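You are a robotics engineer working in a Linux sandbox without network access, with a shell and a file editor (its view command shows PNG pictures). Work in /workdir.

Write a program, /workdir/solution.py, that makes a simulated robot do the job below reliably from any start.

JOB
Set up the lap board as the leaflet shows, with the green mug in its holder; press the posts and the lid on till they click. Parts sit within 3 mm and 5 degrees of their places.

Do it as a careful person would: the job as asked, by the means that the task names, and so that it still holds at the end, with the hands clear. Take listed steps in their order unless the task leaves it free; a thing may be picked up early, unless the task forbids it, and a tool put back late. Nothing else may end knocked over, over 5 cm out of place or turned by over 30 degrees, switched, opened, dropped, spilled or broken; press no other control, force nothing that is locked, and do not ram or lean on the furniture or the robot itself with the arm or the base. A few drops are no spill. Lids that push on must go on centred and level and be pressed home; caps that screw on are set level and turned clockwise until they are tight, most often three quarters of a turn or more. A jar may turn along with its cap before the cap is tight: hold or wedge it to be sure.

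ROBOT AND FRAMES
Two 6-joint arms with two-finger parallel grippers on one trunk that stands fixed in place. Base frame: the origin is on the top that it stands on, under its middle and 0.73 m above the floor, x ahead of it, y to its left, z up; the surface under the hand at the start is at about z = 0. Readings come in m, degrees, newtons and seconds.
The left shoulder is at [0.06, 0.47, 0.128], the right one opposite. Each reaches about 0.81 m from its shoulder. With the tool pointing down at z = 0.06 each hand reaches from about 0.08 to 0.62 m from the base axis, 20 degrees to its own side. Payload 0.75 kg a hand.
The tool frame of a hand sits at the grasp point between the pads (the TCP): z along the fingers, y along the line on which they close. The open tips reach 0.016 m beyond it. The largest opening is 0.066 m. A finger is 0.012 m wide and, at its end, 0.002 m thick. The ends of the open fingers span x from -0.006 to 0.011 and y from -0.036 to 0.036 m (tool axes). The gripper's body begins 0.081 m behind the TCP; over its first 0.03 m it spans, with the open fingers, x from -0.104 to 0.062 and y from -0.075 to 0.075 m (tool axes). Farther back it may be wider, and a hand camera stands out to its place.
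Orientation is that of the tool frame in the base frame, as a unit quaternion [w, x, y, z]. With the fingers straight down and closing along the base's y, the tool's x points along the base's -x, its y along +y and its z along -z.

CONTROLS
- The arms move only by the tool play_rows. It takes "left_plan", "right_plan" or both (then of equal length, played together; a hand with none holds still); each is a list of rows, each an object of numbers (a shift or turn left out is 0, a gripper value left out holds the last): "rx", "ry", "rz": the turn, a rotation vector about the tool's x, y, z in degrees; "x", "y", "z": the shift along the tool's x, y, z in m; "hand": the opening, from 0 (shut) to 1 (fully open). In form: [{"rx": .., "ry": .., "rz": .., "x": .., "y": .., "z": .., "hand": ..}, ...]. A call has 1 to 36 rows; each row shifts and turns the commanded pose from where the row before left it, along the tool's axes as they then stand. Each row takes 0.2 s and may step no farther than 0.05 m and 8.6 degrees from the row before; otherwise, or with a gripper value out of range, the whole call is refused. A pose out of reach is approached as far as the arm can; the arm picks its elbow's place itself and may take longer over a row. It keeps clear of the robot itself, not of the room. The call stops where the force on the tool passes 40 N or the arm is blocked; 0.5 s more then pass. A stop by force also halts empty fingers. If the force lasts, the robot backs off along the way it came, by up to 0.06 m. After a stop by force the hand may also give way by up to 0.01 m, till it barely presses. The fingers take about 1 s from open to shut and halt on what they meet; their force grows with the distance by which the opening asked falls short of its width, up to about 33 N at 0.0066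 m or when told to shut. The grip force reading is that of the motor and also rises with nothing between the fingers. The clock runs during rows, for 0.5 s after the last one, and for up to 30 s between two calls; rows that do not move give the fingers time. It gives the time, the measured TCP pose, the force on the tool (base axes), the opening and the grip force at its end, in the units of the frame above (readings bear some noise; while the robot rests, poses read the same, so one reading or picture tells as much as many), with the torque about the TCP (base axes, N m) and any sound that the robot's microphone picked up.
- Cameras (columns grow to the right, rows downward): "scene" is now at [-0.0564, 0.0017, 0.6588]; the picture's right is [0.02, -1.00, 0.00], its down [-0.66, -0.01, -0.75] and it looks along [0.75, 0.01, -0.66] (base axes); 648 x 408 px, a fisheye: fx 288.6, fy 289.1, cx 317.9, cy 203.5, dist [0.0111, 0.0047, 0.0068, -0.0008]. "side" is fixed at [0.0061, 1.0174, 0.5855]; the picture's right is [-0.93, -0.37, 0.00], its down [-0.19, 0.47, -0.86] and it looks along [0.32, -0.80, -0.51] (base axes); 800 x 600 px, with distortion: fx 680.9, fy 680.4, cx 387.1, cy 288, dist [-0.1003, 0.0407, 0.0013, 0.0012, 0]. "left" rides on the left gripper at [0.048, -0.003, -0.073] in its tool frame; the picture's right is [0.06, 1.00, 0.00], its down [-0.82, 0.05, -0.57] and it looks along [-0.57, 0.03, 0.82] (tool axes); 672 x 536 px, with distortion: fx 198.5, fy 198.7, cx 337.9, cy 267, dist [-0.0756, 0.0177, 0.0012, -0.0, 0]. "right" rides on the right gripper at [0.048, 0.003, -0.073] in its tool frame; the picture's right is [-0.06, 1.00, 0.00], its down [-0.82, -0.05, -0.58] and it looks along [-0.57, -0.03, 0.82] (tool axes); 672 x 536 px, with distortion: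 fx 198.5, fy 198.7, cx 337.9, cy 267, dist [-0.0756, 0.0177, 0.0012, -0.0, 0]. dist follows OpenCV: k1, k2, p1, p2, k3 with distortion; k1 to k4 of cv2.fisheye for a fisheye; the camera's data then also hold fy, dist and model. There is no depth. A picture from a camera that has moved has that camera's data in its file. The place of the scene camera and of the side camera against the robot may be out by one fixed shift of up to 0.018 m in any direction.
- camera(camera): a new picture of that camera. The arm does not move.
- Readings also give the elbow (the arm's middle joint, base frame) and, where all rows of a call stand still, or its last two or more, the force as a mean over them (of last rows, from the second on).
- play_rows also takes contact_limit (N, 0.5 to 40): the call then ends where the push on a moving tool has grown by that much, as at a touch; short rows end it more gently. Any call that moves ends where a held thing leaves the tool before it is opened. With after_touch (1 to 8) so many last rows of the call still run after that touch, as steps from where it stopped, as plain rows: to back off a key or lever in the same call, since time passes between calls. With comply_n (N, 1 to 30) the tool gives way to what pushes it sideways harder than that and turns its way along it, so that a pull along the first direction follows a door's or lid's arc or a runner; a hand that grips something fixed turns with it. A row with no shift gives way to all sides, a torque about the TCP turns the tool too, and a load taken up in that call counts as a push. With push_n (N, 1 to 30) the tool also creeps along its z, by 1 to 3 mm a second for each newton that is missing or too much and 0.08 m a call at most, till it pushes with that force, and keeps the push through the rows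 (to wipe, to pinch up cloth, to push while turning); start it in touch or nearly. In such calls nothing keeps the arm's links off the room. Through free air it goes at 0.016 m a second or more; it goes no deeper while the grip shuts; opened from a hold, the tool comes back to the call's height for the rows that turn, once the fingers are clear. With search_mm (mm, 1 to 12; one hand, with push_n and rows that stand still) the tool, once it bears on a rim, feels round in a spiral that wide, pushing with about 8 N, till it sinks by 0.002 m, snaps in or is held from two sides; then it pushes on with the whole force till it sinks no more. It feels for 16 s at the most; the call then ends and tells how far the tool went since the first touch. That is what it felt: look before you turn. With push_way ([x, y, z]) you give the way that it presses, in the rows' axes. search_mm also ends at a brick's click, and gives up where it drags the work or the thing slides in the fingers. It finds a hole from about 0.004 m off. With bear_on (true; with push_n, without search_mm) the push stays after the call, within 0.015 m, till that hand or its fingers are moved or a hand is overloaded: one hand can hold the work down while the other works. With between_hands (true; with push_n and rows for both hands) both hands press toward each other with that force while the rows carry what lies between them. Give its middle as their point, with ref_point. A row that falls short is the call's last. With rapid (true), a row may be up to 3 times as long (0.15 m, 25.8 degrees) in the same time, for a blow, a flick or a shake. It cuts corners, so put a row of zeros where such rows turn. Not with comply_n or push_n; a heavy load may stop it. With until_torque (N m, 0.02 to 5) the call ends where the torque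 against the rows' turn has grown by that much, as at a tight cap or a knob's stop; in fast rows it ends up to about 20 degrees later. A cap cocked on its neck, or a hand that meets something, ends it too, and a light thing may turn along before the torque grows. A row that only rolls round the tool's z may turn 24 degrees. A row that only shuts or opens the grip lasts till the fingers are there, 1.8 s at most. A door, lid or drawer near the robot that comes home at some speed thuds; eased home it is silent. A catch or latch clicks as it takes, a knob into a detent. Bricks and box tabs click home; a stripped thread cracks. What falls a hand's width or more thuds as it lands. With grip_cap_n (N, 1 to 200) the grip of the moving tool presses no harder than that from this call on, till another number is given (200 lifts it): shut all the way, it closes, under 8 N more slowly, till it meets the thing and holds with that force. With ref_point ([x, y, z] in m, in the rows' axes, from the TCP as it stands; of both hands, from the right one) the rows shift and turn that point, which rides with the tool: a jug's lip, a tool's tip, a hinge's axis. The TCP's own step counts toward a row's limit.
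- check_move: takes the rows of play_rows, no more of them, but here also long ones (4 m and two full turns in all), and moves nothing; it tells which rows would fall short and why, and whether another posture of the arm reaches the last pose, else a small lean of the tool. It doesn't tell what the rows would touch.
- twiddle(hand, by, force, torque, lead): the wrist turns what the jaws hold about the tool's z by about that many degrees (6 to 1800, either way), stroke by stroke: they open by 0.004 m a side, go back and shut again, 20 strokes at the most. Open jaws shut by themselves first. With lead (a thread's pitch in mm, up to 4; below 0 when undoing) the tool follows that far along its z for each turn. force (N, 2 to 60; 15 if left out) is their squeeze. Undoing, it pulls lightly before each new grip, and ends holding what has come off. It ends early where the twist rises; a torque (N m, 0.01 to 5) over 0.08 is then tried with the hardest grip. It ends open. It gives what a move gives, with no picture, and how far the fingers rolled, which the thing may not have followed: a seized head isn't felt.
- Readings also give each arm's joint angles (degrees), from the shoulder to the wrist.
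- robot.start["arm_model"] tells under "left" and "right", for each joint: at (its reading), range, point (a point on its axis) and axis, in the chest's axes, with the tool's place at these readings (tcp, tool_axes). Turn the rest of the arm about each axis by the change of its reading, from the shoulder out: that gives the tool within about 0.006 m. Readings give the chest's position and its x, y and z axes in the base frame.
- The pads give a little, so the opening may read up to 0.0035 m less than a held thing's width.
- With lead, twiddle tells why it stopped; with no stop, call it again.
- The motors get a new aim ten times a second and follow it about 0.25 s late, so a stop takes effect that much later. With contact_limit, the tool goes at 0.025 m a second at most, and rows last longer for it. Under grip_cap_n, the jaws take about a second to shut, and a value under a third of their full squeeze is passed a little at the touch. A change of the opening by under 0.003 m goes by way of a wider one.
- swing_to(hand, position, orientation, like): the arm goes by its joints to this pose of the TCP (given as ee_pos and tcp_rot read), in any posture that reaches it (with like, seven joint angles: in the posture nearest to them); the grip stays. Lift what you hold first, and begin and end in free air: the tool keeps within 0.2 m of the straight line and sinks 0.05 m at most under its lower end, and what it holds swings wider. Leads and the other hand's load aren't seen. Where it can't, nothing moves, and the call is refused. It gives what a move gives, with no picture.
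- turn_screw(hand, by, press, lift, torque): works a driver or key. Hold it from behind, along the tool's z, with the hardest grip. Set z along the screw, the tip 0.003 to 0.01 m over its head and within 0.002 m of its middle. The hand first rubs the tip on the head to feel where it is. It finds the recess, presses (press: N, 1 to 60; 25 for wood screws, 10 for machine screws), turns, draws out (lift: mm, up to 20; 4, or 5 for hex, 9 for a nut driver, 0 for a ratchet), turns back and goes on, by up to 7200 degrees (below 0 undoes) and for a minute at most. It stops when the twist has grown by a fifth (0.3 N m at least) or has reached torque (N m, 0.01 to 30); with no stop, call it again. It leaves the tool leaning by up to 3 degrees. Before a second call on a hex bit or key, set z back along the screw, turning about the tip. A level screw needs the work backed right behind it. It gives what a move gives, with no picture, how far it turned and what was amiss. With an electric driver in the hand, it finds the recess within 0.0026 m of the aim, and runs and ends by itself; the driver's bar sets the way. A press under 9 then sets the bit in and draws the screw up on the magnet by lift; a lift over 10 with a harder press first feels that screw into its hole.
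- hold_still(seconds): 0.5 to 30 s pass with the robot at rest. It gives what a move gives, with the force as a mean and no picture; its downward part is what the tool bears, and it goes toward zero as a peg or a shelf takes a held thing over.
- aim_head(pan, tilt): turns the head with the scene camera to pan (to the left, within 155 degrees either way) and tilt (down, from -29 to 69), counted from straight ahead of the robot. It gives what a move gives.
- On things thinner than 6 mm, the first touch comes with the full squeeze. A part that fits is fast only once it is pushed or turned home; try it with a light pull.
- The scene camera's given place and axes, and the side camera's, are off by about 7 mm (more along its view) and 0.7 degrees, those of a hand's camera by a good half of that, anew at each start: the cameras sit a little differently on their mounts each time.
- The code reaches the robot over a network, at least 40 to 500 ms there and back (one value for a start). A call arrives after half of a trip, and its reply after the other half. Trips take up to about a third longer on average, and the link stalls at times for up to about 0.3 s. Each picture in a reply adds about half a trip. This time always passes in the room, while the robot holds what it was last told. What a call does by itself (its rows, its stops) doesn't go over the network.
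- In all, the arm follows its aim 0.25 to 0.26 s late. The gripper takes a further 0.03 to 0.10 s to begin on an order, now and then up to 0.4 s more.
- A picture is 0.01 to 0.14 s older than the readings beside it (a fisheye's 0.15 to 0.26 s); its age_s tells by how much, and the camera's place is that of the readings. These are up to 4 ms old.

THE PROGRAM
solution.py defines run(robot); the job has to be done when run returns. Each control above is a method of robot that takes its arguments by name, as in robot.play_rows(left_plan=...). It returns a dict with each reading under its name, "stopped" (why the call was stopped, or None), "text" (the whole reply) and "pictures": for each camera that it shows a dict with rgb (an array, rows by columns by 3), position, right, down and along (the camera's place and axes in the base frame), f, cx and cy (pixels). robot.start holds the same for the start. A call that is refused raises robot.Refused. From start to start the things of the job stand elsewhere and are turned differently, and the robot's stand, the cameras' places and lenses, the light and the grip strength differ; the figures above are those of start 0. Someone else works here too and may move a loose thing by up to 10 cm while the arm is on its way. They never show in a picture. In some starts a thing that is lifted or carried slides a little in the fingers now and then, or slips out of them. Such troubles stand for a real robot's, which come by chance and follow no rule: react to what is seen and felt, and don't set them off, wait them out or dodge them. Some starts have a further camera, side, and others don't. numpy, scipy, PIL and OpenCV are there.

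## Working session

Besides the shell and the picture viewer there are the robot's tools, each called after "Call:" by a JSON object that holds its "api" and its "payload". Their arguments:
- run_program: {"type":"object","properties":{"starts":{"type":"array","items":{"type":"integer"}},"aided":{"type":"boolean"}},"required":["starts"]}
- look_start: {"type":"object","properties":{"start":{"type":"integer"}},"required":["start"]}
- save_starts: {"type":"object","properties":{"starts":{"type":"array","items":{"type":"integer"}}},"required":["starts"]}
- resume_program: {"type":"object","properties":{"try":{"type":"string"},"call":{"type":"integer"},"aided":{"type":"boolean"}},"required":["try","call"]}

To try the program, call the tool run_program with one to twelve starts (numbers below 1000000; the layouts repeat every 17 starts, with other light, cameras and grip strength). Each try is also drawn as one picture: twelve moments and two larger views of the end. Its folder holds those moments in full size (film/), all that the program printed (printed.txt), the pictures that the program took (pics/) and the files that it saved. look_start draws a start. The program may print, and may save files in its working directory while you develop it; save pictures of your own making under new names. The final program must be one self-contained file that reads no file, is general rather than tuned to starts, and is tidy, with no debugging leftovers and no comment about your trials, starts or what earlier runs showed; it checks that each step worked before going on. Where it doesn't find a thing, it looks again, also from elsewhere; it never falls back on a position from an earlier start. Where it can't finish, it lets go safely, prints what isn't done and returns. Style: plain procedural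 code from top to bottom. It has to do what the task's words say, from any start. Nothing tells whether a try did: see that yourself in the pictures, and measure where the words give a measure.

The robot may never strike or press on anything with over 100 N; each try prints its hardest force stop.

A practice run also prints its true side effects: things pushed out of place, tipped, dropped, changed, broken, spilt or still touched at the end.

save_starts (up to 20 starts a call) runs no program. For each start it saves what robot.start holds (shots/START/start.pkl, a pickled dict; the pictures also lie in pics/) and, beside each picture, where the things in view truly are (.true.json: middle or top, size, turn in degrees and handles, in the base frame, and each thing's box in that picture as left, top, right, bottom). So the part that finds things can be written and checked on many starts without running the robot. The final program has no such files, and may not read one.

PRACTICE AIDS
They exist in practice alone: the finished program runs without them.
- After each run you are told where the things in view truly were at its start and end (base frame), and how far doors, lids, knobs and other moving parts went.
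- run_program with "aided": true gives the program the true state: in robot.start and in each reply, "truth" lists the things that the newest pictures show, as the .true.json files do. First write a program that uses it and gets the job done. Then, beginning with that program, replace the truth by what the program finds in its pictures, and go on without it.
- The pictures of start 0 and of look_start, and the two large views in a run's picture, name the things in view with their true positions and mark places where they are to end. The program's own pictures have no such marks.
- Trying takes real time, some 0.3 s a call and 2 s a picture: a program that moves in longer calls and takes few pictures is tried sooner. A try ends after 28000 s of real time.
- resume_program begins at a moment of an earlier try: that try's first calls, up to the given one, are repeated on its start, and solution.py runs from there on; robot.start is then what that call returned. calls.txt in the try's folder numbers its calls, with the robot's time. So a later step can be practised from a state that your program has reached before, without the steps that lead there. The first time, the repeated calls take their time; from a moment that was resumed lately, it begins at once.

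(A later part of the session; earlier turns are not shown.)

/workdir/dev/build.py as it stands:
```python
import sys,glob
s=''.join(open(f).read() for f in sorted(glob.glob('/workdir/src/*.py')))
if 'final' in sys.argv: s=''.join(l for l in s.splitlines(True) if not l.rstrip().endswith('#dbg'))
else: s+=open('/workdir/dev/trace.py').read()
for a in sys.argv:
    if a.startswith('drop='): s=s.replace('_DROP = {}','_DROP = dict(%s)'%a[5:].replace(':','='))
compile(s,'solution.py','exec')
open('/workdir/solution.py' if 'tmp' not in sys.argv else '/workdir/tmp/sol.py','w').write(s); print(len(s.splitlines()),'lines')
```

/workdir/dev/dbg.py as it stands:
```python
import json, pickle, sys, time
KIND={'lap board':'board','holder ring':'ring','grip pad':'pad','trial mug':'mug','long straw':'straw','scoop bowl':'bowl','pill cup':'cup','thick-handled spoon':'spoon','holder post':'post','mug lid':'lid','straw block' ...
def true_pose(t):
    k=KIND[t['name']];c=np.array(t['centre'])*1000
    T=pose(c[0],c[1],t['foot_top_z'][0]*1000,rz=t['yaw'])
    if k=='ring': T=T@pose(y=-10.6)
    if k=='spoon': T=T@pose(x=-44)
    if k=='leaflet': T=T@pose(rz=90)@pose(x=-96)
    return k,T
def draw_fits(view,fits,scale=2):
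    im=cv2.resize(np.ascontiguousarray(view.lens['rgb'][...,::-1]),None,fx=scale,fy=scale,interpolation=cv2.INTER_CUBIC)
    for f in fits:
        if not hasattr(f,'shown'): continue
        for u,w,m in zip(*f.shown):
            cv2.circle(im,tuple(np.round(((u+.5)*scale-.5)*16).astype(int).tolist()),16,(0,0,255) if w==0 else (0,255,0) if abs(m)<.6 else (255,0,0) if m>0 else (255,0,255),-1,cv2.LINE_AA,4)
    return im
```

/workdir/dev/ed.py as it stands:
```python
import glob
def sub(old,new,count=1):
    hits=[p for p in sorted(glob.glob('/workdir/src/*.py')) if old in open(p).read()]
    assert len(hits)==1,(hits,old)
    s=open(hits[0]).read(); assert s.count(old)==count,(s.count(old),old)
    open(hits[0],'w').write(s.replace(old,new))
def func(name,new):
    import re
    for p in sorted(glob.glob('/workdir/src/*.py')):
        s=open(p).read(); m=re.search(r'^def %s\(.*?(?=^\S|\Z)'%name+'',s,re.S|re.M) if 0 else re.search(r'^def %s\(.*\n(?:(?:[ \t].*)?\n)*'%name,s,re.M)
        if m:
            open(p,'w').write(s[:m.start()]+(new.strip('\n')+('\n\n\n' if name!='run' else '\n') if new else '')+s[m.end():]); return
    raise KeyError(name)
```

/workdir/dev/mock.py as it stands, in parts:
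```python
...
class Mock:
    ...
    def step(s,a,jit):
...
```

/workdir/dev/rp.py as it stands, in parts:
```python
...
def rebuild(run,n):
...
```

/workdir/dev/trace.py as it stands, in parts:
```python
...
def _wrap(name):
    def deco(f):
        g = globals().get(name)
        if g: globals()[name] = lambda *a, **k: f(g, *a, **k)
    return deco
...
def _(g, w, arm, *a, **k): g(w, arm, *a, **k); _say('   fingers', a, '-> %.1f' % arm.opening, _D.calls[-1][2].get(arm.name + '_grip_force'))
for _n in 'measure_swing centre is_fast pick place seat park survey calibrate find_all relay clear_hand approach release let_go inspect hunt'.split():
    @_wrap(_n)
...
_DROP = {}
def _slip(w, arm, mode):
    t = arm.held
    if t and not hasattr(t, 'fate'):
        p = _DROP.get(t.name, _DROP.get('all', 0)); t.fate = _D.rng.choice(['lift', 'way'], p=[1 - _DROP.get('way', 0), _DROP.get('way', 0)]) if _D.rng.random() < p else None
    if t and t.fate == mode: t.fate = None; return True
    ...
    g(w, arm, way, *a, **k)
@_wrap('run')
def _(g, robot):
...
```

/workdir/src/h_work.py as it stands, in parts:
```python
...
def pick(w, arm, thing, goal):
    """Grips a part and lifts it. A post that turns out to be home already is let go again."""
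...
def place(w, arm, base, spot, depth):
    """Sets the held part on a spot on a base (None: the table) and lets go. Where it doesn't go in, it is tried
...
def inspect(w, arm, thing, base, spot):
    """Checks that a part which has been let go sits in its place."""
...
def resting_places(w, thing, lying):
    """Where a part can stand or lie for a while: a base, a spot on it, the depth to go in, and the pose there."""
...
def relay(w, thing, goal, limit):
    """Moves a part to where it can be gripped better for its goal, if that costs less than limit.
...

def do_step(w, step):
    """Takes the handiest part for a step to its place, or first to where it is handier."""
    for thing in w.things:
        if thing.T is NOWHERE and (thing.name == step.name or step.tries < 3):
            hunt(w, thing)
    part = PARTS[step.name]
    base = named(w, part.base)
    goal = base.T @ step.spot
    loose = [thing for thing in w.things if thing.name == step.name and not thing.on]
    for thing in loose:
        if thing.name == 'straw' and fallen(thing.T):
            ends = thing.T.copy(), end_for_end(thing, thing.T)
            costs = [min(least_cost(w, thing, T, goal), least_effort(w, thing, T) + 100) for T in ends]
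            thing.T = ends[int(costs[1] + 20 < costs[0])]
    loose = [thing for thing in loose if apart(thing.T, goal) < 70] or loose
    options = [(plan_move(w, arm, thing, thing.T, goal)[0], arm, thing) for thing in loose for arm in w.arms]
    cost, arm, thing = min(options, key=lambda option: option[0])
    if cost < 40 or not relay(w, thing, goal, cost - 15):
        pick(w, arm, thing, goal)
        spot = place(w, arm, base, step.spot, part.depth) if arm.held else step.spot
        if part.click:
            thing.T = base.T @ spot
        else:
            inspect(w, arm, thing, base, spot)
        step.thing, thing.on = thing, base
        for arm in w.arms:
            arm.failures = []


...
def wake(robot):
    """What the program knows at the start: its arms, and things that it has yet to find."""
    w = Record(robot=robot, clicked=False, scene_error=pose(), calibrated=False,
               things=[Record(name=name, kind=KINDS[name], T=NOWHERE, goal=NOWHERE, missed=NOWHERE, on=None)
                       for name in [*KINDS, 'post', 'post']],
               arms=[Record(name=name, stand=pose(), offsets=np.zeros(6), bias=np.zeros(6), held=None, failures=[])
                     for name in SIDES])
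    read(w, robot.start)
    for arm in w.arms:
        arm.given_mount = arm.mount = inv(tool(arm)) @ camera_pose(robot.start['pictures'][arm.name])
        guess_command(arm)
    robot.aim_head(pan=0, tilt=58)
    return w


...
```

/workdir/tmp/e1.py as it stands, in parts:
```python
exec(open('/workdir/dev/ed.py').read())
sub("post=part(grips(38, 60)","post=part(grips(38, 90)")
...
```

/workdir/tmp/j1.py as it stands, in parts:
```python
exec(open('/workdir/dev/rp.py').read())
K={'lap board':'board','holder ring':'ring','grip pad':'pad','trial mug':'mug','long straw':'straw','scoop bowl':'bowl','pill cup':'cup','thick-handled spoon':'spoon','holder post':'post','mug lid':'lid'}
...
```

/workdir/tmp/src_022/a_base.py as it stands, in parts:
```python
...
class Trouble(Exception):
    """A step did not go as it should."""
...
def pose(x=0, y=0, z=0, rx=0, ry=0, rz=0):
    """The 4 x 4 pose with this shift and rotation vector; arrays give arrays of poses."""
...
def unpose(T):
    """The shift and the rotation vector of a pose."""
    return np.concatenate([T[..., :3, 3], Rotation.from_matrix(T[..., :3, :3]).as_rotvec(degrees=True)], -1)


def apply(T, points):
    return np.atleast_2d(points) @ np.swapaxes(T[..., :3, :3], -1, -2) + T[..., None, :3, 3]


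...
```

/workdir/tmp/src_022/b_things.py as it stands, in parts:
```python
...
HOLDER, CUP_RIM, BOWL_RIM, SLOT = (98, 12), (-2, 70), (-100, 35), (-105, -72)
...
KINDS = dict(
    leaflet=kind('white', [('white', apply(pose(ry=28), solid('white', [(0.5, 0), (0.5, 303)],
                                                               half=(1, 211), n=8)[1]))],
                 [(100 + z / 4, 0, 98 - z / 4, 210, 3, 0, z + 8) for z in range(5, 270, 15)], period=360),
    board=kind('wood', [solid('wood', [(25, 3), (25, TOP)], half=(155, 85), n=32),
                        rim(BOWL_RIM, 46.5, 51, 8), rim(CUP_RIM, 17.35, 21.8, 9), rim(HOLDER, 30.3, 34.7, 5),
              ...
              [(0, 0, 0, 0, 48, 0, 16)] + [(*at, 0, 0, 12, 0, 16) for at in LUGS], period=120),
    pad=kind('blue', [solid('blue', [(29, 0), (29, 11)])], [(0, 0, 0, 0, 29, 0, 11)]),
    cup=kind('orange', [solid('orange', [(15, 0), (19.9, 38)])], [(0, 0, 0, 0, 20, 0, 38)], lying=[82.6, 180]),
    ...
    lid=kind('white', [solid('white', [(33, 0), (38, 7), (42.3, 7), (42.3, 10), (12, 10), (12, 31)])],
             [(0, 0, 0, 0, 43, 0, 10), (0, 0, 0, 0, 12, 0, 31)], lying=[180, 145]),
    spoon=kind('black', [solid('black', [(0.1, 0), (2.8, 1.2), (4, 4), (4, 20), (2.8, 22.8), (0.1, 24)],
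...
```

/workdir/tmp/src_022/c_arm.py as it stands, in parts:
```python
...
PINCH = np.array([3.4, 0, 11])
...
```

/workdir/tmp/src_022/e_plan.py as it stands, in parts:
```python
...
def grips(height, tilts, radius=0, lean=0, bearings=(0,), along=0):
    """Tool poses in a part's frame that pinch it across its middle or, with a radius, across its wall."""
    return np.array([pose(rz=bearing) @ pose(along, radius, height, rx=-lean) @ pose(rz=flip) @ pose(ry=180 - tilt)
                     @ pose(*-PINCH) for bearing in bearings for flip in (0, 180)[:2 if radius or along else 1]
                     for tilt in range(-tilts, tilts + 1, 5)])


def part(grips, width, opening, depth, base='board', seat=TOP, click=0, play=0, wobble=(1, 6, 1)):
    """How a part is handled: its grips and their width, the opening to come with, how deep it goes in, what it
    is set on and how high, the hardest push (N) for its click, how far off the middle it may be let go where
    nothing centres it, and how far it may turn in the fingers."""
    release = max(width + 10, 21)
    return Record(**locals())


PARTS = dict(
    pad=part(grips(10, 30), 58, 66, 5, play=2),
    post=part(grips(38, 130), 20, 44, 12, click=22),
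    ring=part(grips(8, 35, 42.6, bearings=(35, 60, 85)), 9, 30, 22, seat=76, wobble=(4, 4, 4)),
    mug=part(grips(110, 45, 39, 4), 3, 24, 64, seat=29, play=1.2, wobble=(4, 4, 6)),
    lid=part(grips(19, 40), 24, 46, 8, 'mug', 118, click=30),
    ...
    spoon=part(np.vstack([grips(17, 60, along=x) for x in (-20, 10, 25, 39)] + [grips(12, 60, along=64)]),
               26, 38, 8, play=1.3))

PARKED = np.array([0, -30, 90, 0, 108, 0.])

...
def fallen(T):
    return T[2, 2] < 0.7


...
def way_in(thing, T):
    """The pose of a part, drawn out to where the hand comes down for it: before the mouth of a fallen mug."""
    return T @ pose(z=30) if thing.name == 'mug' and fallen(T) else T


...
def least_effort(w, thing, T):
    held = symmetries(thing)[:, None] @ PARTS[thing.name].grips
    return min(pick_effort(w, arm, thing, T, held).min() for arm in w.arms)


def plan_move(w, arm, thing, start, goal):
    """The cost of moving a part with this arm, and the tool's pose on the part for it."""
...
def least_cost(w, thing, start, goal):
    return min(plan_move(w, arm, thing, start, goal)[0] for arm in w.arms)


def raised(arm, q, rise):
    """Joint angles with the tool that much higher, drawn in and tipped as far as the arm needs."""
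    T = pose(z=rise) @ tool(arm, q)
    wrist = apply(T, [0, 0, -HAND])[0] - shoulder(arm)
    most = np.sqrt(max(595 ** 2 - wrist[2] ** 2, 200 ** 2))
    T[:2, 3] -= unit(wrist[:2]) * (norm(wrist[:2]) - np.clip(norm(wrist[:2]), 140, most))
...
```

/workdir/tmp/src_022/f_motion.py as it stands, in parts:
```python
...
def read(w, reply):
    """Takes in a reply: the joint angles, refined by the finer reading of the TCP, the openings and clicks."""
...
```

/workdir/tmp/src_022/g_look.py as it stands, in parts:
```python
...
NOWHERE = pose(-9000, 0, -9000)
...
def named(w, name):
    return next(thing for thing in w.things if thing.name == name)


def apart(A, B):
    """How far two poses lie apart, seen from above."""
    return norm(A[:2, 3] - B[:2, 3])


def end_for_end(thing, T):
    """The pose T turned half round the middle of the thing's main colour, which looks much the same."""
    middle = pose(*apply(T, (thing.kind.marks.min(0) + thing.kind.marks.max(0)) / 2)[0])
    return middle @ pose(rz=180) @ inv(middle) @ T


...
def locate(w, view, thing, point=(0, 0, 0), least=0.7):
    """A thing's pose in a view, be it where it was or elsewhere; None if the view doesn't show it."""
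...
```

View /workdir/tmp/a.png

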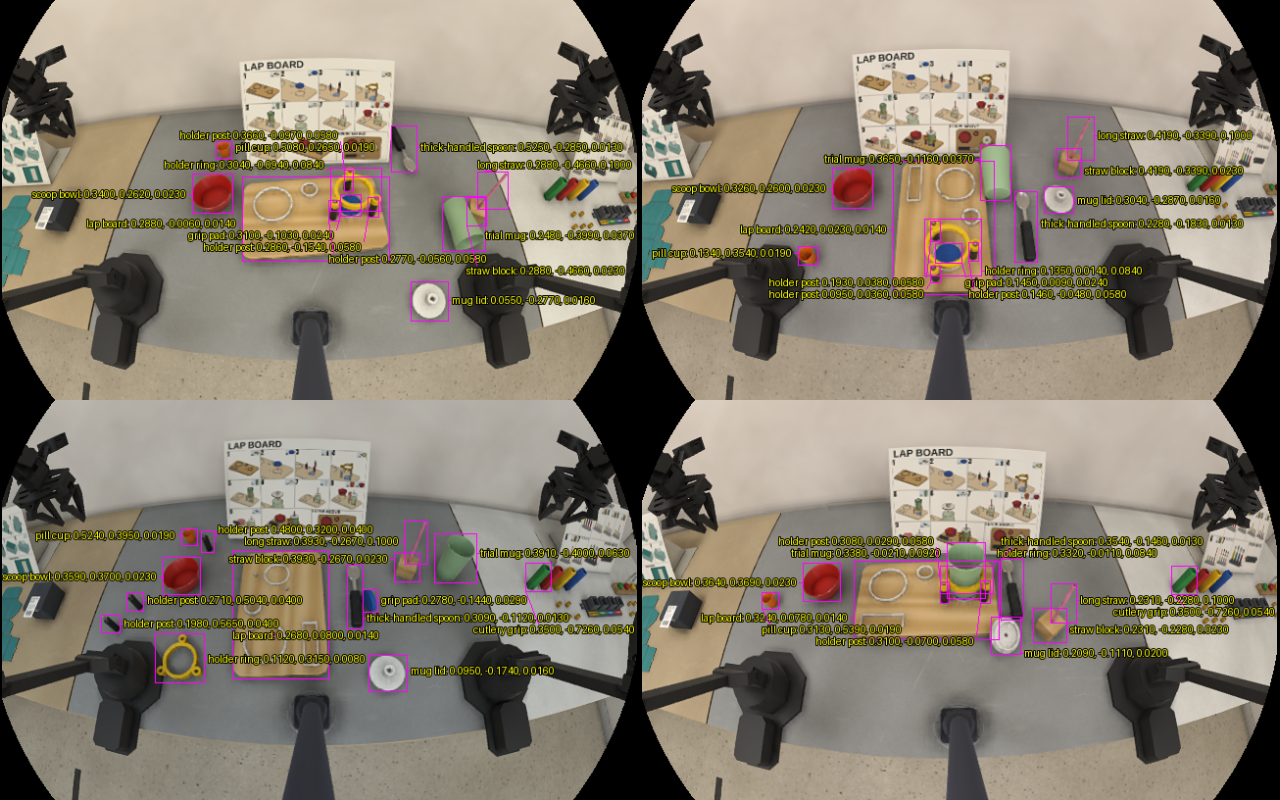

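```bash
cd /workdir && export OMP_NUM_THREADS=1 OPENBLAS_NUM_THREADS=1 && grep -n "PARTS" src/*.py dev/*.py | cut -c1-170; cat dev/mock.py | head -70
```

```text
src/e_plan.py:18:PARTS = dict(
src/e_plan.py:100:    return PARTS[thing.name].release if fallen(T) else PARTS[thing.name].opening
src/e_plan.py:126:    held = symmetries(thing)[:, None] @ PARTS[thing.name].grips
src/e_plan.py:132:    part = PARTS[thing.name]
src/g_look.py:106:    if view.arm and 0.3 < best.share < 0.8 and thing.name in PARTS:
src/h_work.py:4:    return 0.7 < arm.opening < PARTS[arm.held.name].width + 6
src/h_work.py:11:    sight, wobble = pinch @ pose(ry=-28), np.array(PARTS[thing.name].wobble)
src/h_work.py:68:    part = PARTS[thing.name]
src/h_work.py:136:        if apart(arm.held.T, goal) < PARTS[arm.held.name].play:
src/h_work.py:144:    set_fingers(w, arm, PARTS[thing.name].release)
src/h_work.py:192:    thing, part = arm.held, PARTS[arm.held.name]
src/h_work.py:222:    limits = [2.6, 3.5, 4] if PARTS[thing.name].play else [5, 4, 4.5]
src/h_work.py:268:    part = PARTS[step.name]
src/h_work.py:296:        set_fingers(w, arm, max(PARTS[arm.held.name].release, arm.opening + 8))
src/h_work.py:301:        rise(w, arm, 60 + (PARTS[arm.held.name].depth if arm.held else 0))
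src/h_work.py:305:        costs = [effort(w, arm, T @ grips, depth + 20, PARTS[thing.name].opening, thing).min()
src/h_work.py:359:    todo = steps = [Record(name=name, spot=pose(*at, PARTS[name].seat), thing=None, tries=0) for name, at in places]
dev/mock.py:33:        B=named(s,'board').T; p=PARTS[t.name]; base=named(s,p.base).T
dev/mock.py:50:        near=min(s.things,key=lambda t:box_gaps(apply(inv(t.T)@tool(a),PINCH),t.kind.bulk)[0]+99*(t.name not in PARTS))
dev/mock.py:63:            t=min([t for t in s.things if t.name in PARTS],key=lambda t:norm(t.T[:2,3]-E[:2,3]))
dev/mock.py:90:                        if t.name in PARTS and want<PARTS[t.name].width<a.opening and norm(apply(t.T@symmetries(t)[:,None]@PARTS[t.name].grips,PINCH)-apply
dev/mock.py:92:                a.opening=PARTS[a.held.name].width-1 if a.held else want
dev/mock.py:119:    print(st,'sim %.0f s'%m.t,'calls',len(_D.calls),'pics',len(_D.views),'NOT PLACED:',[t.name for t in m.things if t.name in PARTS and m.floor(t)[1] is N
"""A crude stand-in robot for catching errors in the logic: python dev/mock.py START [events]"""
import sys,os,pickle,json,subprocess
subprocess.run([sys.executable,'/workdir/dev/build.py','tmp'])
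exec(compile(open('/workdir/tmp/sol.py').read(),'/workdir/tmp/sol.py','exec'))
exec(open('/workdir/dev/dbg.py').read())
class Mock:
    class Refused(Exception): pass
    def __init__(s,st,events=()):
        s.rng=np.random.default_rng(st); s0=pickle.load(open(f'/workdir/shots/{st%17}/start.pkl','rb')); s.s0=s0; s.t=0; s.events=[e.split(':') for e in events]
        TR={}
        for cam in s0['pictures']:
            for t in json.load(open(f'/workdir/shots/{st%17}/pics/000_{cam}.true.json'))['things']:
                if t['name'] in KIND: TR[tuple(t['centre'])]=true_pose(t)
        s.things=[Record(name=k,kind=KINDS[k],T=T,clicked=False,on=None) for k,T in TR.values()]
        s.arms={}
        for h in SIDES:
            a=Record(name=h,stand=pose(),offsets=s.rng.normal(0,[1.5,.5,.5,4,1,4]),bias=s.rng.normal(0,.1,6),held=None,opening=66.)
            a.reading=np.delete(s0[h+'_joint angles'],2)*[-SIDES[h],1,1,-SIDES[h],1,-SIDES[h]]; a.cmd=tool(a,a.reading-sag(a,a.reading))
            a.given=inv(tool(a,a.reading))@camera_pose(s0['pictures'][h]); a.mount=pose(*s.rng.normal(0,[2,2,2,.2,.2,.2]))@a.given; s.arms[h]=a
        s.scene=camera_pose(pickle.load(open('/workdir/shots/4/start.pkl','rb'))['pictures']['scene']); s.err=pose(*s.rng.normal(0,[7,7,7,.5,.5,.5]))
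        s.start=dict(s.reply(),pictures=s0['pictures']); s.gap=99
    def reply(s,text='',stopped=None):
        r=dict(text=text,stopped=stopped,t=s.t)
        for h,a in s.arms.items():
            r[h+'_joint angles']=np.insert(a.reading*[-SIDES[h],1,1,-SIDES[h],1,-SIDES[h]],2,0).round(1).tolist(); r[h+'_ee_pos']=(tool(a,a.reading)[:3,3]/1000).round(4).tolist()
            r[h+'_opening']=a.opening/1000; r[h+'_ft_force']=[0,0,0]; r[h+'_grip_force']=0
        return r
    def aim_head(s,**k): return s.reply()
    def hold_still(s,seconds): s.t+=seconds; return s.reply()
    def swing_to(s,hand,position,orientation,like=None):
        a=s.arms[hand]; a.cmd=pose(*np.multiply(position,1000),*Rotation.from_quat(np.roll(orientation,-1)).as_rotvec(degrees=True)); s.step(a,0); return s.reply()
    def seats(s,t):
        B=named(s,'board').T; p=PARTS[t.name]; base=named(s,p.base).T
        return [base@pose(*at,p.seat) for at in dict(post=np.add(HOLDER,LUGS),lid=[(0,0)],straw=[(0,0)],cup=[CUP_RIM],bowl=[BOWL_RIM],spoon=[SLOT]).get(t.name,[HOLDER])]
    def floor(s,t):
        for S in s.seats(t):
            if norm(S[:2,3]-t.T[:2,3])<(9 if t.name in('straw','mug') else 3.5): return S[2,3],S
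        return (TOP if box_gaps(apply(inv(named(s,'board').T),t.T[:3,3]*[1,1,0]+[0,0,1]),KINDS['board'].bulk)[0]<0 else 0),None
    def step(s,a,jit):
        c=solve_joints(a,a.cmd); c=c+sag(a,c)+jit; a.reading=np.clip(a.reading,c-STICTION,c+STICTION); s.t+=.2; text=''
        if a.held:
            t=a.held; t.T=tool(a)@a.hold; z,S=(a.z,a.S) if getattr(a,'touch',0) else s.floor(t); a.z,a.S=z,S; F=0
            a.touch=apply(t.T,t.kind.shape.corners)[:,2].min()<z
            if a.touch:
                for _ in range(4):
                    if S is not None and t.name in('post','lid'):
                        J=jacobian(a,joints(a),a.hold[:3,3])[:3]; D=np.degrees(J.T)/STIFFNESS[:,None]; f=np.linalg.solve(J@D,S[:3,3]-t.T[:3,3]); F+=f[2]; a.reading=a.reading+D@f; t.T=tool(a)@a.hold; continue
                    J=jacobian(a,joints(a),a.hold[:3,3])[2]; d=np.degrees(J)/STIFFNESS; f=(z-apply(t.T,t.kind.shape.corners)[:,2].min())/(J@d); F+=f; a.reading=a.reading+d*f; t.T=tool(a)@a.hold
            if F>11 and S is not None and not t.clicked and t.name in('post','lid'): t.clicked=True; text='heard: snap'
        near=min(s.things,key=lambda t:box_gaps(apply(inv(t.T)@tool(a),PINCH),t.kind.bulk)[0]+99*(t.name not in PARTS))
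        g=clearance(s,a,joints(a),a.opening,a.held or near)
        if g<0: _say('COLLISION %.1f'%g,near.name)
        return text
    def event(s,what,name):
        for e in s.events:
            if e[:2]==[what,name]: s.events.remove(e); _say('EVENT',e); return [float(x) for x in e[2:]] or [0]
    def play_rows(s,left_plan=None,right_plan=None,**k):
        a=s.arms['left' if left_plan else 'right']; rows=left_plan or right_plan; text=''; jit=s.rng.normal(0,.15,6)*('hand' not in rows[0])
        if len(rows)>36: raise s.Refused('rows')
        if not a.held and len(rows)>8:
            E=a.cmd
            for r in rows: E=E@pose(*[r.get(k,0)*1000 for k in 'xyz'],*[r.get('r'+k,0) for k in 'xyz'])
            t=min([t for t in s.things if t.name in PARTS],key=lambda t:norm(t.T[:2,3]-E[:2,3]))
            if norm(t.T[:2,3]-E[:2,3])<60 and E[2,3]<apply(t.T,t.kind.skin)[:,2].max()+90 and s.event('move',t.name):
                t=named(s,'block') if t.name=='straw' else t
                for _ in range(200):
                    D=pose(*unit(s.rng.normal(size=2))*s.rng.uniform(40,100))
                    if min(box_gaps(apply(inv(o.T)@D@t.T,t.kind.skin),o.kind.bulk).min() for o in s.things if o is not t and (o.name,t.name)!=('straw','block'))>25 and box_gaps(apply(D@t.T,t.kind.skin),FIXTURES).min()>25: break
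                t.T=D@t.T
                if t.name=='block': named(s,'straw').T=D@named(s,'straw').T
```

```bash
cd /workdir && export OMP_NUM_THREADS=1 OPENBLAS_NUM_THREADS=1 && sed -i 's/PARTS\[thing\.name\]/thing.part/g; s/PARTS\[arm\.held\.name\]/arm.held.part/g; s/thing\.name in PARTS/thing.part/' src/*.py && python - <<'E'
exec(open('dev/ed.py').read())
sub("[(0, 0, 0, 0, 29, 0, 11)]),","[(0, 0, 0, 0, 29, 0, 11)], lying=[90]),")
sub("(0, 0, 0, 0, 12, 0, 31)], lying=[180, 145]),","(0, 0, 0, 0, 12, 0, 31)]),")
sub("pad=part(grips(10, 30), 58","pad=part(grips(10, 55), 58")
sub("""               26, 38, 8, play=1.3))
""","""               26, 38, 8, play=1.3))
MUG_BY_FOOT = part(pose(z=8, ry=90) @ grips(0, 30), 64, 66, 0)
""")
sub("if thing.name == 'mug' and fallen(T) else T","if thing.part is PARTS['mug'] and fallen(T) else T")
sub("""    return min(plan_move(w, arm, thing, start, goal)[0] for arm in w.arms)
""","""    return min(plan_move(w, arm, thing, start, goal)[0] for arm in w.arms)


def prospect(w, thing, start, goal):
    \"\"\"Roughly what it costs to get a part to its goal, be it in one move or in more.\"\"\"
    picking = least_effort(w, thing, start)
    return min(least_cost(w, thing, start, goal), picking + 100) if picking < np.inf else np.inf
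""")
sub("""def do_step(w, step):""","""def turn_round(w, mug, goal):
    \"\"\"Takes a fallen mug by its foot, and lays it down so that a hand can get into its mouth.\"\"\"
    spots = [(prospect(w, mug, T, goal) + apart(T, mug.T) / 20, T) for *_, T in resting_places(w, mug, True)]
    mug.part = MUG_BY_FOOT
    options = [(plan_move(w, arm, mug, mug.T, T)[0] + onward, arm, T)
               for onward, T in spots for arm in w.arms if onward < np.inf]
    if not options:
        raise Trouble('there is no room to turn the mug round')
    _, arm, T = min(options, key=lambda option: option[0])
    pick(w, arm, mug, T)
    place(w, arm, None, T, 0)


def do_step(w, step):""")
sub("""    for thing in loose:
        if thing.name == 'straw' and fallen(thing.T):
            ends = thing.T.copy(), end_for_end(thing, thing.T)
            costs = [min(least_cost(w, thing, T, goal), least_effort(w, thing, T) + 100) for T in ends]
            thing.T = ends[int(costs[1] + 20 < costs[0])]
""","""    for thing in loose:
        thing.part = part
        if thing.name in ('straw', 'pad') and fallen(thing.T):
            ends = thing.T.copy(), end_for_end(thing, thing.T)
            costs = [prospect(w, thing, T, goal) for T in ends]
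            thing.T = ends[int(costs[1] + 20 < costs[0])]
""")
sub("""    if cost < 40 or not relay(w, thing, goal, cost - 15):
        pick(w, arm, thing, goal)
        spot = place(w, arm, base, step.spot, part.depth) if arm.held else step.spot
        if part.click:
            thing.T = base.T @ spot
        else:
            inspect(w, arm, thing, base, spot)
        step.thing, thing.on = thing, base
        for arm in w.arms:
            arm.failures = []
""","""    if cost > 40 and relay(w, thing, goal, cost - 15):
        return
    if cost == np.inf and thing.name == 'mug' and fallen(thing.T):
        turn_round(w, thing, goal)
        return
    pick(w, arm, thing, goal)
    spot = place(w, arm, base, step.spot, part.depth) if arm.held else step.spot
    if part.click:
        thing.T = base.T @ spot
    else:
        inspect(w, arm, thing, base, spot)
    step.thing, thing.on = thing, base
    for arm in w.arms:
        arm.failures = []
""")
sub("""               things=[Record(name=name, kind=KINDS[name], T=NOWHERE, goal=NOWHERE, missed=NOWHERE, on=None)
                       for name in [*KINDS, 'post', 'post']],""","""               things=[Record(name=name, kind=KINDS[name], part=PARTS.get(name), T=NOWHERE, goal=NOWHERE,
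                              missed=NOWHERE, on=None) for name in [*KINDS, 'post', 'post']],""")
s=open('dev/rp.py').read().replace("kind=KINDS[k],T=T,","kind=KINDS[k],part=PARTS.get(k),T=T,"); open('dev/rp.py','w').write(s)
s=open('dev/trace.py').read().replace("'measure_swing centre","'turn_round measure_swing centre"); open('dev/trace.py','w').write(s)
E
for r in 154 155 165; do echo == $r; grep -n "INJECTED\|TROUBLE\|LOOK scene\|search mug\|search pad" runs/021_start$r/log.txt | cut -c1-170| tail -32 | head -14; done
```

```text
== 154
589:[256 388]   search mug (False,) share 0.25 [ 300. -276.    0.    0.    0.    0.] n 91 ERR [-34.6   8.7  25.5] yaw 0.0 tilt 0.0/86 z [-0.013, 0.087] 0.1s
590:[256 388]   search mug (True,) share 0.98 [ 392. -299.   31. -117.   11.  126.] n 94 ERR [-4.6 -2.5 -0.8] yaw 0.0 tilt 85.6/86 z [-0.013, 0.087] 0.7s
627:[272 415] TROUBLE place stopped in row 11 (right hand): the held thing left the tool; the commanded pose is now the measured one
638:[280 428] LOOK scene v280
646:[280 428]   search mug (False,) share 0.28 [ 210. -416.    0.    0.    0.    0.] n 86 ERR [-38.5 -16.5  25.5] yaw 0.0 tilt 0.0/86 z [-0.023, 0.096] 0.2s
647:[280 428]   search mug (True,) share 0.99 [ 305. -396.   31.  120.    6. -129.] n 96 ERR [-5.1 -2.8 -0.8] yaw 0.0 tilt 85.6/86 z [-0.023, 0.096] 0.9s
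662:[281 431] TROUBLE approach the left arm cannot get at the mug
663:[281 431] TROUBLE pick the left arm cannot get at the mug
671:[285 436] LOOK scene v285
690:[286 438] TROUBLE approach the left arm cannot get at the mug
691:[286 438] TROUBLE pick the left arm cannot get at the mug
699:[290 442] LOOK scene v290
718:[291 444] TROUBLE approach the left arm cannot get at the mug
719:[291 444] TROUBLE pick the left arm cannot get at the mug
== 155
564:[246 400] LOOK scene v246
570:[246 400]   search mug (False,) share 0.36 [ 351. -108.    0.    0.    0.    0.] n 85 ERR [-14.2   8.5  25.5] yaw 0.0 tilt 0.0/86 z [-0.019, 0.092] 0.1s
571:[246 400]   search mug (True,) share 0.97 [ 305. -116.   31.   -0.   86.    0.] n 98 ERR [ 2.2  0.4 -0.8] yaw 0.0 tilt 85.6/86 z [-0.019, 0.092] 1.2s
586:[247 403] TROUBLE approach the left arm cannot get at the mug
587:[247 403] TROUBLE pick the left arm cannot get at the mug
595:[251 407] LOOK scene v251
614:[252 410] TROUBLE approach the left arm cannot get at the mug
615:[252 410] TROUBLE pick the left arm cannot get at the mug
623:[256 414] LOOK scene v256
642:[257 417] TROUBLE approach the left arm cannot get at the mug
643:[257 417] TROUBLE pick the left arm cannot get at the mug
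651:[261 422] LOOK scene v261
670:[262 424] TROUBLE approach the left arm cannot get at the mug
671:[262 424] TROUBLE pick the left arm cannot get at the mug
== 165
250:[91 160]   search pad (False,) share 1.00 [ 283. -173.    0.    0.    0.    0.] n 30 ERR [  4.7 -28.8 -23.5] yaw 0.0 tilt 0.0/90 z [-0.01, 0.068] 0.2s
264:[96 169]   search pad (False,) share 0.40 [ 301. -103.    0.    0.    0.    0.] n 88 ERR [ 22.7  40.6 -23.5] yaw 0.0 tilt 0.0/90 z [-0.01, 0.068] 0.4s
267:[96 169] TROUBLE approach the right arm cannot get at the pad
268:[96 169] TROUBLE pick the right arm cannot get at the pad
278:[102 179] LOOK scene v102
288:[102 179]   search pad (False,) share 0.55 [ 296. -147.    0.    0.    0.    0.] n 29 ERR [ 18.2  -3.3 -23.5] yaw 0.0 tilt 0.0/90 z [-0.01, 0.068] 0.1s
300:[103 181] TROUBLE approach the left arm cannot get at the pad
301:[103 181] TROUBLE pick the left arm cannot get at the pad
309:[107 186] LOOK scene v107
319:[107 186]   search pad (False,) share 0.59 [ 292. -142.    0.    0.    0.    0.] n 29 ERR [ 13.6   2.3 -23.5] yaw 0.0 tilt 0.0/90 z [-0.01, 0.068] 0.2s
331:[108 188] TROUBLE approach the left arm cannot get at the pad
332:[108 188] TROUBLE pick the left arm cannot get at the pad
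340:[112 192] LOOK scene v112
350:[112 192]   search pad (False,) share 0.64 [ 290. -142.    0.    0.    0.    0.] n 28 ERR [ 12.1   1.9 -23.5] yaw 0.0 tilt 0.0/90 z [-0.01, 0.068] 0.1s
```

```bash
cd /workdir && export OMP_NUM_THREADS=1 OPENBLAS_NUM_THREADS=1 && cat > tmp/j2.py <<'E'
exec(open('/workdir/dev/rp.py').read())
import time
class Done(Exception): pass
def pick(w,arm,thing,goal):
    c,g=plan_move(w,arm,thing,thing.T,goal)
    print('  pick',arm.name,thing.name,'cost %.1f'%c,'to',unpose(goal).round(),'axis',goal[:3,2].round(2), 'tool z',None if g is None else ((thing.T@g)[:3,2].round(2),apply(g,PINCH)[0].round()))
    if g is None: raise Trouble('x')
    thing.T=goal; raise Done
for run,n,name in [('021_start154',285,'mug'),('021_start155',251,'mug'),('021_start165',96,'pad'),('021_start165',102,'pad'),('021_start157',351,'lid')]:
    w,arm,view,v=rebuild(run,n); t=named(w,name); print(run,n)
    for a in w.arms: a.failures=a.failures[:1]
    t.goal=named(w,PARTS[name].base).T@pose(*(HOLDER if name!='lid' else (0,0)),PARTS[name].seat)
    T=locate(w,view,t,least=.6); print('  located',None if T is None else (unpose(T).round(),T[:3,2].round(2)),[(x['centre'],x['tilt']) for x in v['truth'] if x['name'].endswith(name)])
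    if T is None: continue
    t.T=T
    step=Record(name=name,spot=pose(*(HOLDER if name!='lid' else (0,0)),PARTS[name].seat),thing=None,tries=5)
    for k in range(4):
        t0=time.time()
        try: do_step(w,step)
        except Done: pass
        except Trouble as e:
            print('  ',e)
            for a in w.arms: a.failures.append(PARKED)
        print('   %.1f s'%(time.time()-t0))
        if apart(t.T,t.goal)<1: break
E
python tmp/j2.py
```

```text
021_start154 285
  located (array([ 306., -397.,   31.,  120.,    5., -129.]), array([-0.99, -0.09,  0.08])) [([0.248, -0.399, 0.037], 86)]
  pick right mug cost 20.9 to [ 300. -330.   31. -112.   20.  120.] axis [-0.94  0.34  0.08] tool z (array([-0.56, -0.05, -0.83]), array([0., 0., 8.]))
   205.5 s
  pick right mug cost 10.1 to [ 306. -105.   29.    0.    0.  -85.] axis [0. 0. 1.] tool z (array([ 0.78, -0.26, -0.57]), array([ -7., -38., 110.]))
   1.5 s
021_start155 251
  located (array([ 306., -116.,   31.,   -0.,   86.,    0.]), array([1.  , 0.  , 0.08])) [([0.365, -0.116, 0.037], 86)]
  pick right mug cost 4.2 to [ 420. -210.   31.   30.   82.  -32.] axis [ 0.76 -0.64  0.08] tool z (array([ 0.08,  0.  , -1.  ]), array([0., 0., 8.]))
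   190.1 s
  pick right mug cost 13.1 to [ 144.   10.   29.   -0.   -0. -178.] axis [0. 0. 1.] tool z (array([-0.59,  0.58, -0.56]), array([ -0., -39., 110.]))
   0.9 s
021_start165 96
  located (array([ 279., -141.,   29.,   55.,   77.,  -55.]), array([ 0.33, -0.94,  0.  ])) [([0.278, -0.144, 0.029], 90)]
  pick right pad cost 19.4 to [369.  94.  18.   0.   0.   2.] axis [0. 0. 1.] tool z (array([-0.29,  0.82, -0.5 ]), array([ 0.,  0., 10.]))
   1.6 s
021_start165 102
  located (array([ 283., -153.,   29.,  -81.,   61.,   81.]), array([-0.27,  0.96,  0.  ])) [([0.278, -0.144, 0.029], 90)]
  pick right pad cost 13.5 to [369.  94.  18.   0.   0.   2.] axis [0. 0. 1.] tool z (array([-0.21,  0.74, -0.64]), array([ 0.,  0., 10.]))
   1.5 s
021_start157 351
  located (array([ 175., -127.,   22.,    1.,   -7.,   -0.]), array([-0.12, -0.02,  0.99])) [([0.172, -0.123, 0.038], 7)]
  pick right lid cost 9.7 to [194.  65. 147.   0.   0.  86.] axis [0. 0. 1.] tool z (array([-0.03,  0.1 , -0.99]), array([-0.,  0., 19.]))
   0.5 s
```

```bash
cd /workdir && export OMP_NUM_THREADS=1 OPENBLAS_NUM_THREADS=1 && python - <<'E'
exec(open('dev/ed.py').read())
sub("for *_, T in resting_places(w, mug, True)]","for *_, T in resting_places(w, mug, True)[:500:5]]")
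s=open('dev/build.py').read().replace("compile(s,","""for a in sys.argv:
    if a.startswith('only='):
        s=s.replace("    while todo and todo[0].tries < 10:","    _all = steps\\n    while todo and todo[0].tries < 10:").replace("if not (step.thing and step.thing.on)]","if not (step.thing and step.thing.on) and step.name in %r]"%a[5:].split(','))
compile(s,""",1); open('dev/build.py','w').write(s)
s=open('dev/trace.py').read().replace("p = _DROP.get(t.name, _DROP.get('all', 0));","p = _DROP.get(t.name, _DROP.get('all', 0));"); open('dev/trace.py','w').write(s)
E
python tmp/j2.py 2>&1 | head -12; python dev/build.py only=pad,mug,lid drop=mug:1.0,lid:1.0,pad:0.6,way:1.0
```

```text
021_start154 285
  located (array([ 306., -397.,   31.,  120.,    5., -129.]), array([-0.99, -0.09,  0.08])) [([0.248, -0.399, 0.037], 86)]
  pick right mug cost 20.9 to [ 300. -330.   31. -112.   20.  120.] axis [-0.94  0.34  0.08] tool z (array([-0.56, -0.05, -0.83]), array([0., 0., 8.]))
   43.9 s
  pick right mug cost 10.1 to [ 306. -105.   29.    0.    0.  -85.] axis [0. 0. 1.] tool z (array([ 0.78, -0.26, -0.57]), array([ -7., -38., 110.]))
   1.8 s
021_start155 251
  located (array([ 306., -116.,   31.,   -0.,   86.,    0.]), array([1.  , 0.  , 0.08])) [([0.365, -0.116, 0.037], 86)]
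  pick right mug cost 4.2 to [ 420. -210.   31.   30.   82.  -32.] axis [ 0.76 -0.64  0.08] tool z (array([ 0.08,  0.  , -1.  ]), array([0., 0., 8.]))
   48.3 s
  pick right mug cost 13.1 to [ 144.   10.   29.   -0.   -0. -178.] axis [0. 0. 1.] tool z (array([-0.59,  0.58, -0.56]), array([ -0., -39., 110.]))
   0.9 s
1617 lines
```

```bash
cd /workdir && python - <<'E'
s=open('dev/trace.py').read().replace("@_wrap('run')","""@_wrap('do_step')
def _(g, w, step):
    m = named(w, 'mug')
    if _DROP.get('foot') and step.name == 'mug' and m.T is not NOWHERE and fallen(m.T) and not hasattr(m, 'turned'):
        m.turned = True; return turn_round(w, m, named(w, 'board').T @ step.spot)
    g(w, step)
@_wrap('run')"""); open('dev/trace.py','w').write(s)
E
python dev/build.py only=pad,mug,lid drop=mug:1.0,lid:1.0,pad:0.6,way:1.0,foot:1
```

```text
1623 lines
```

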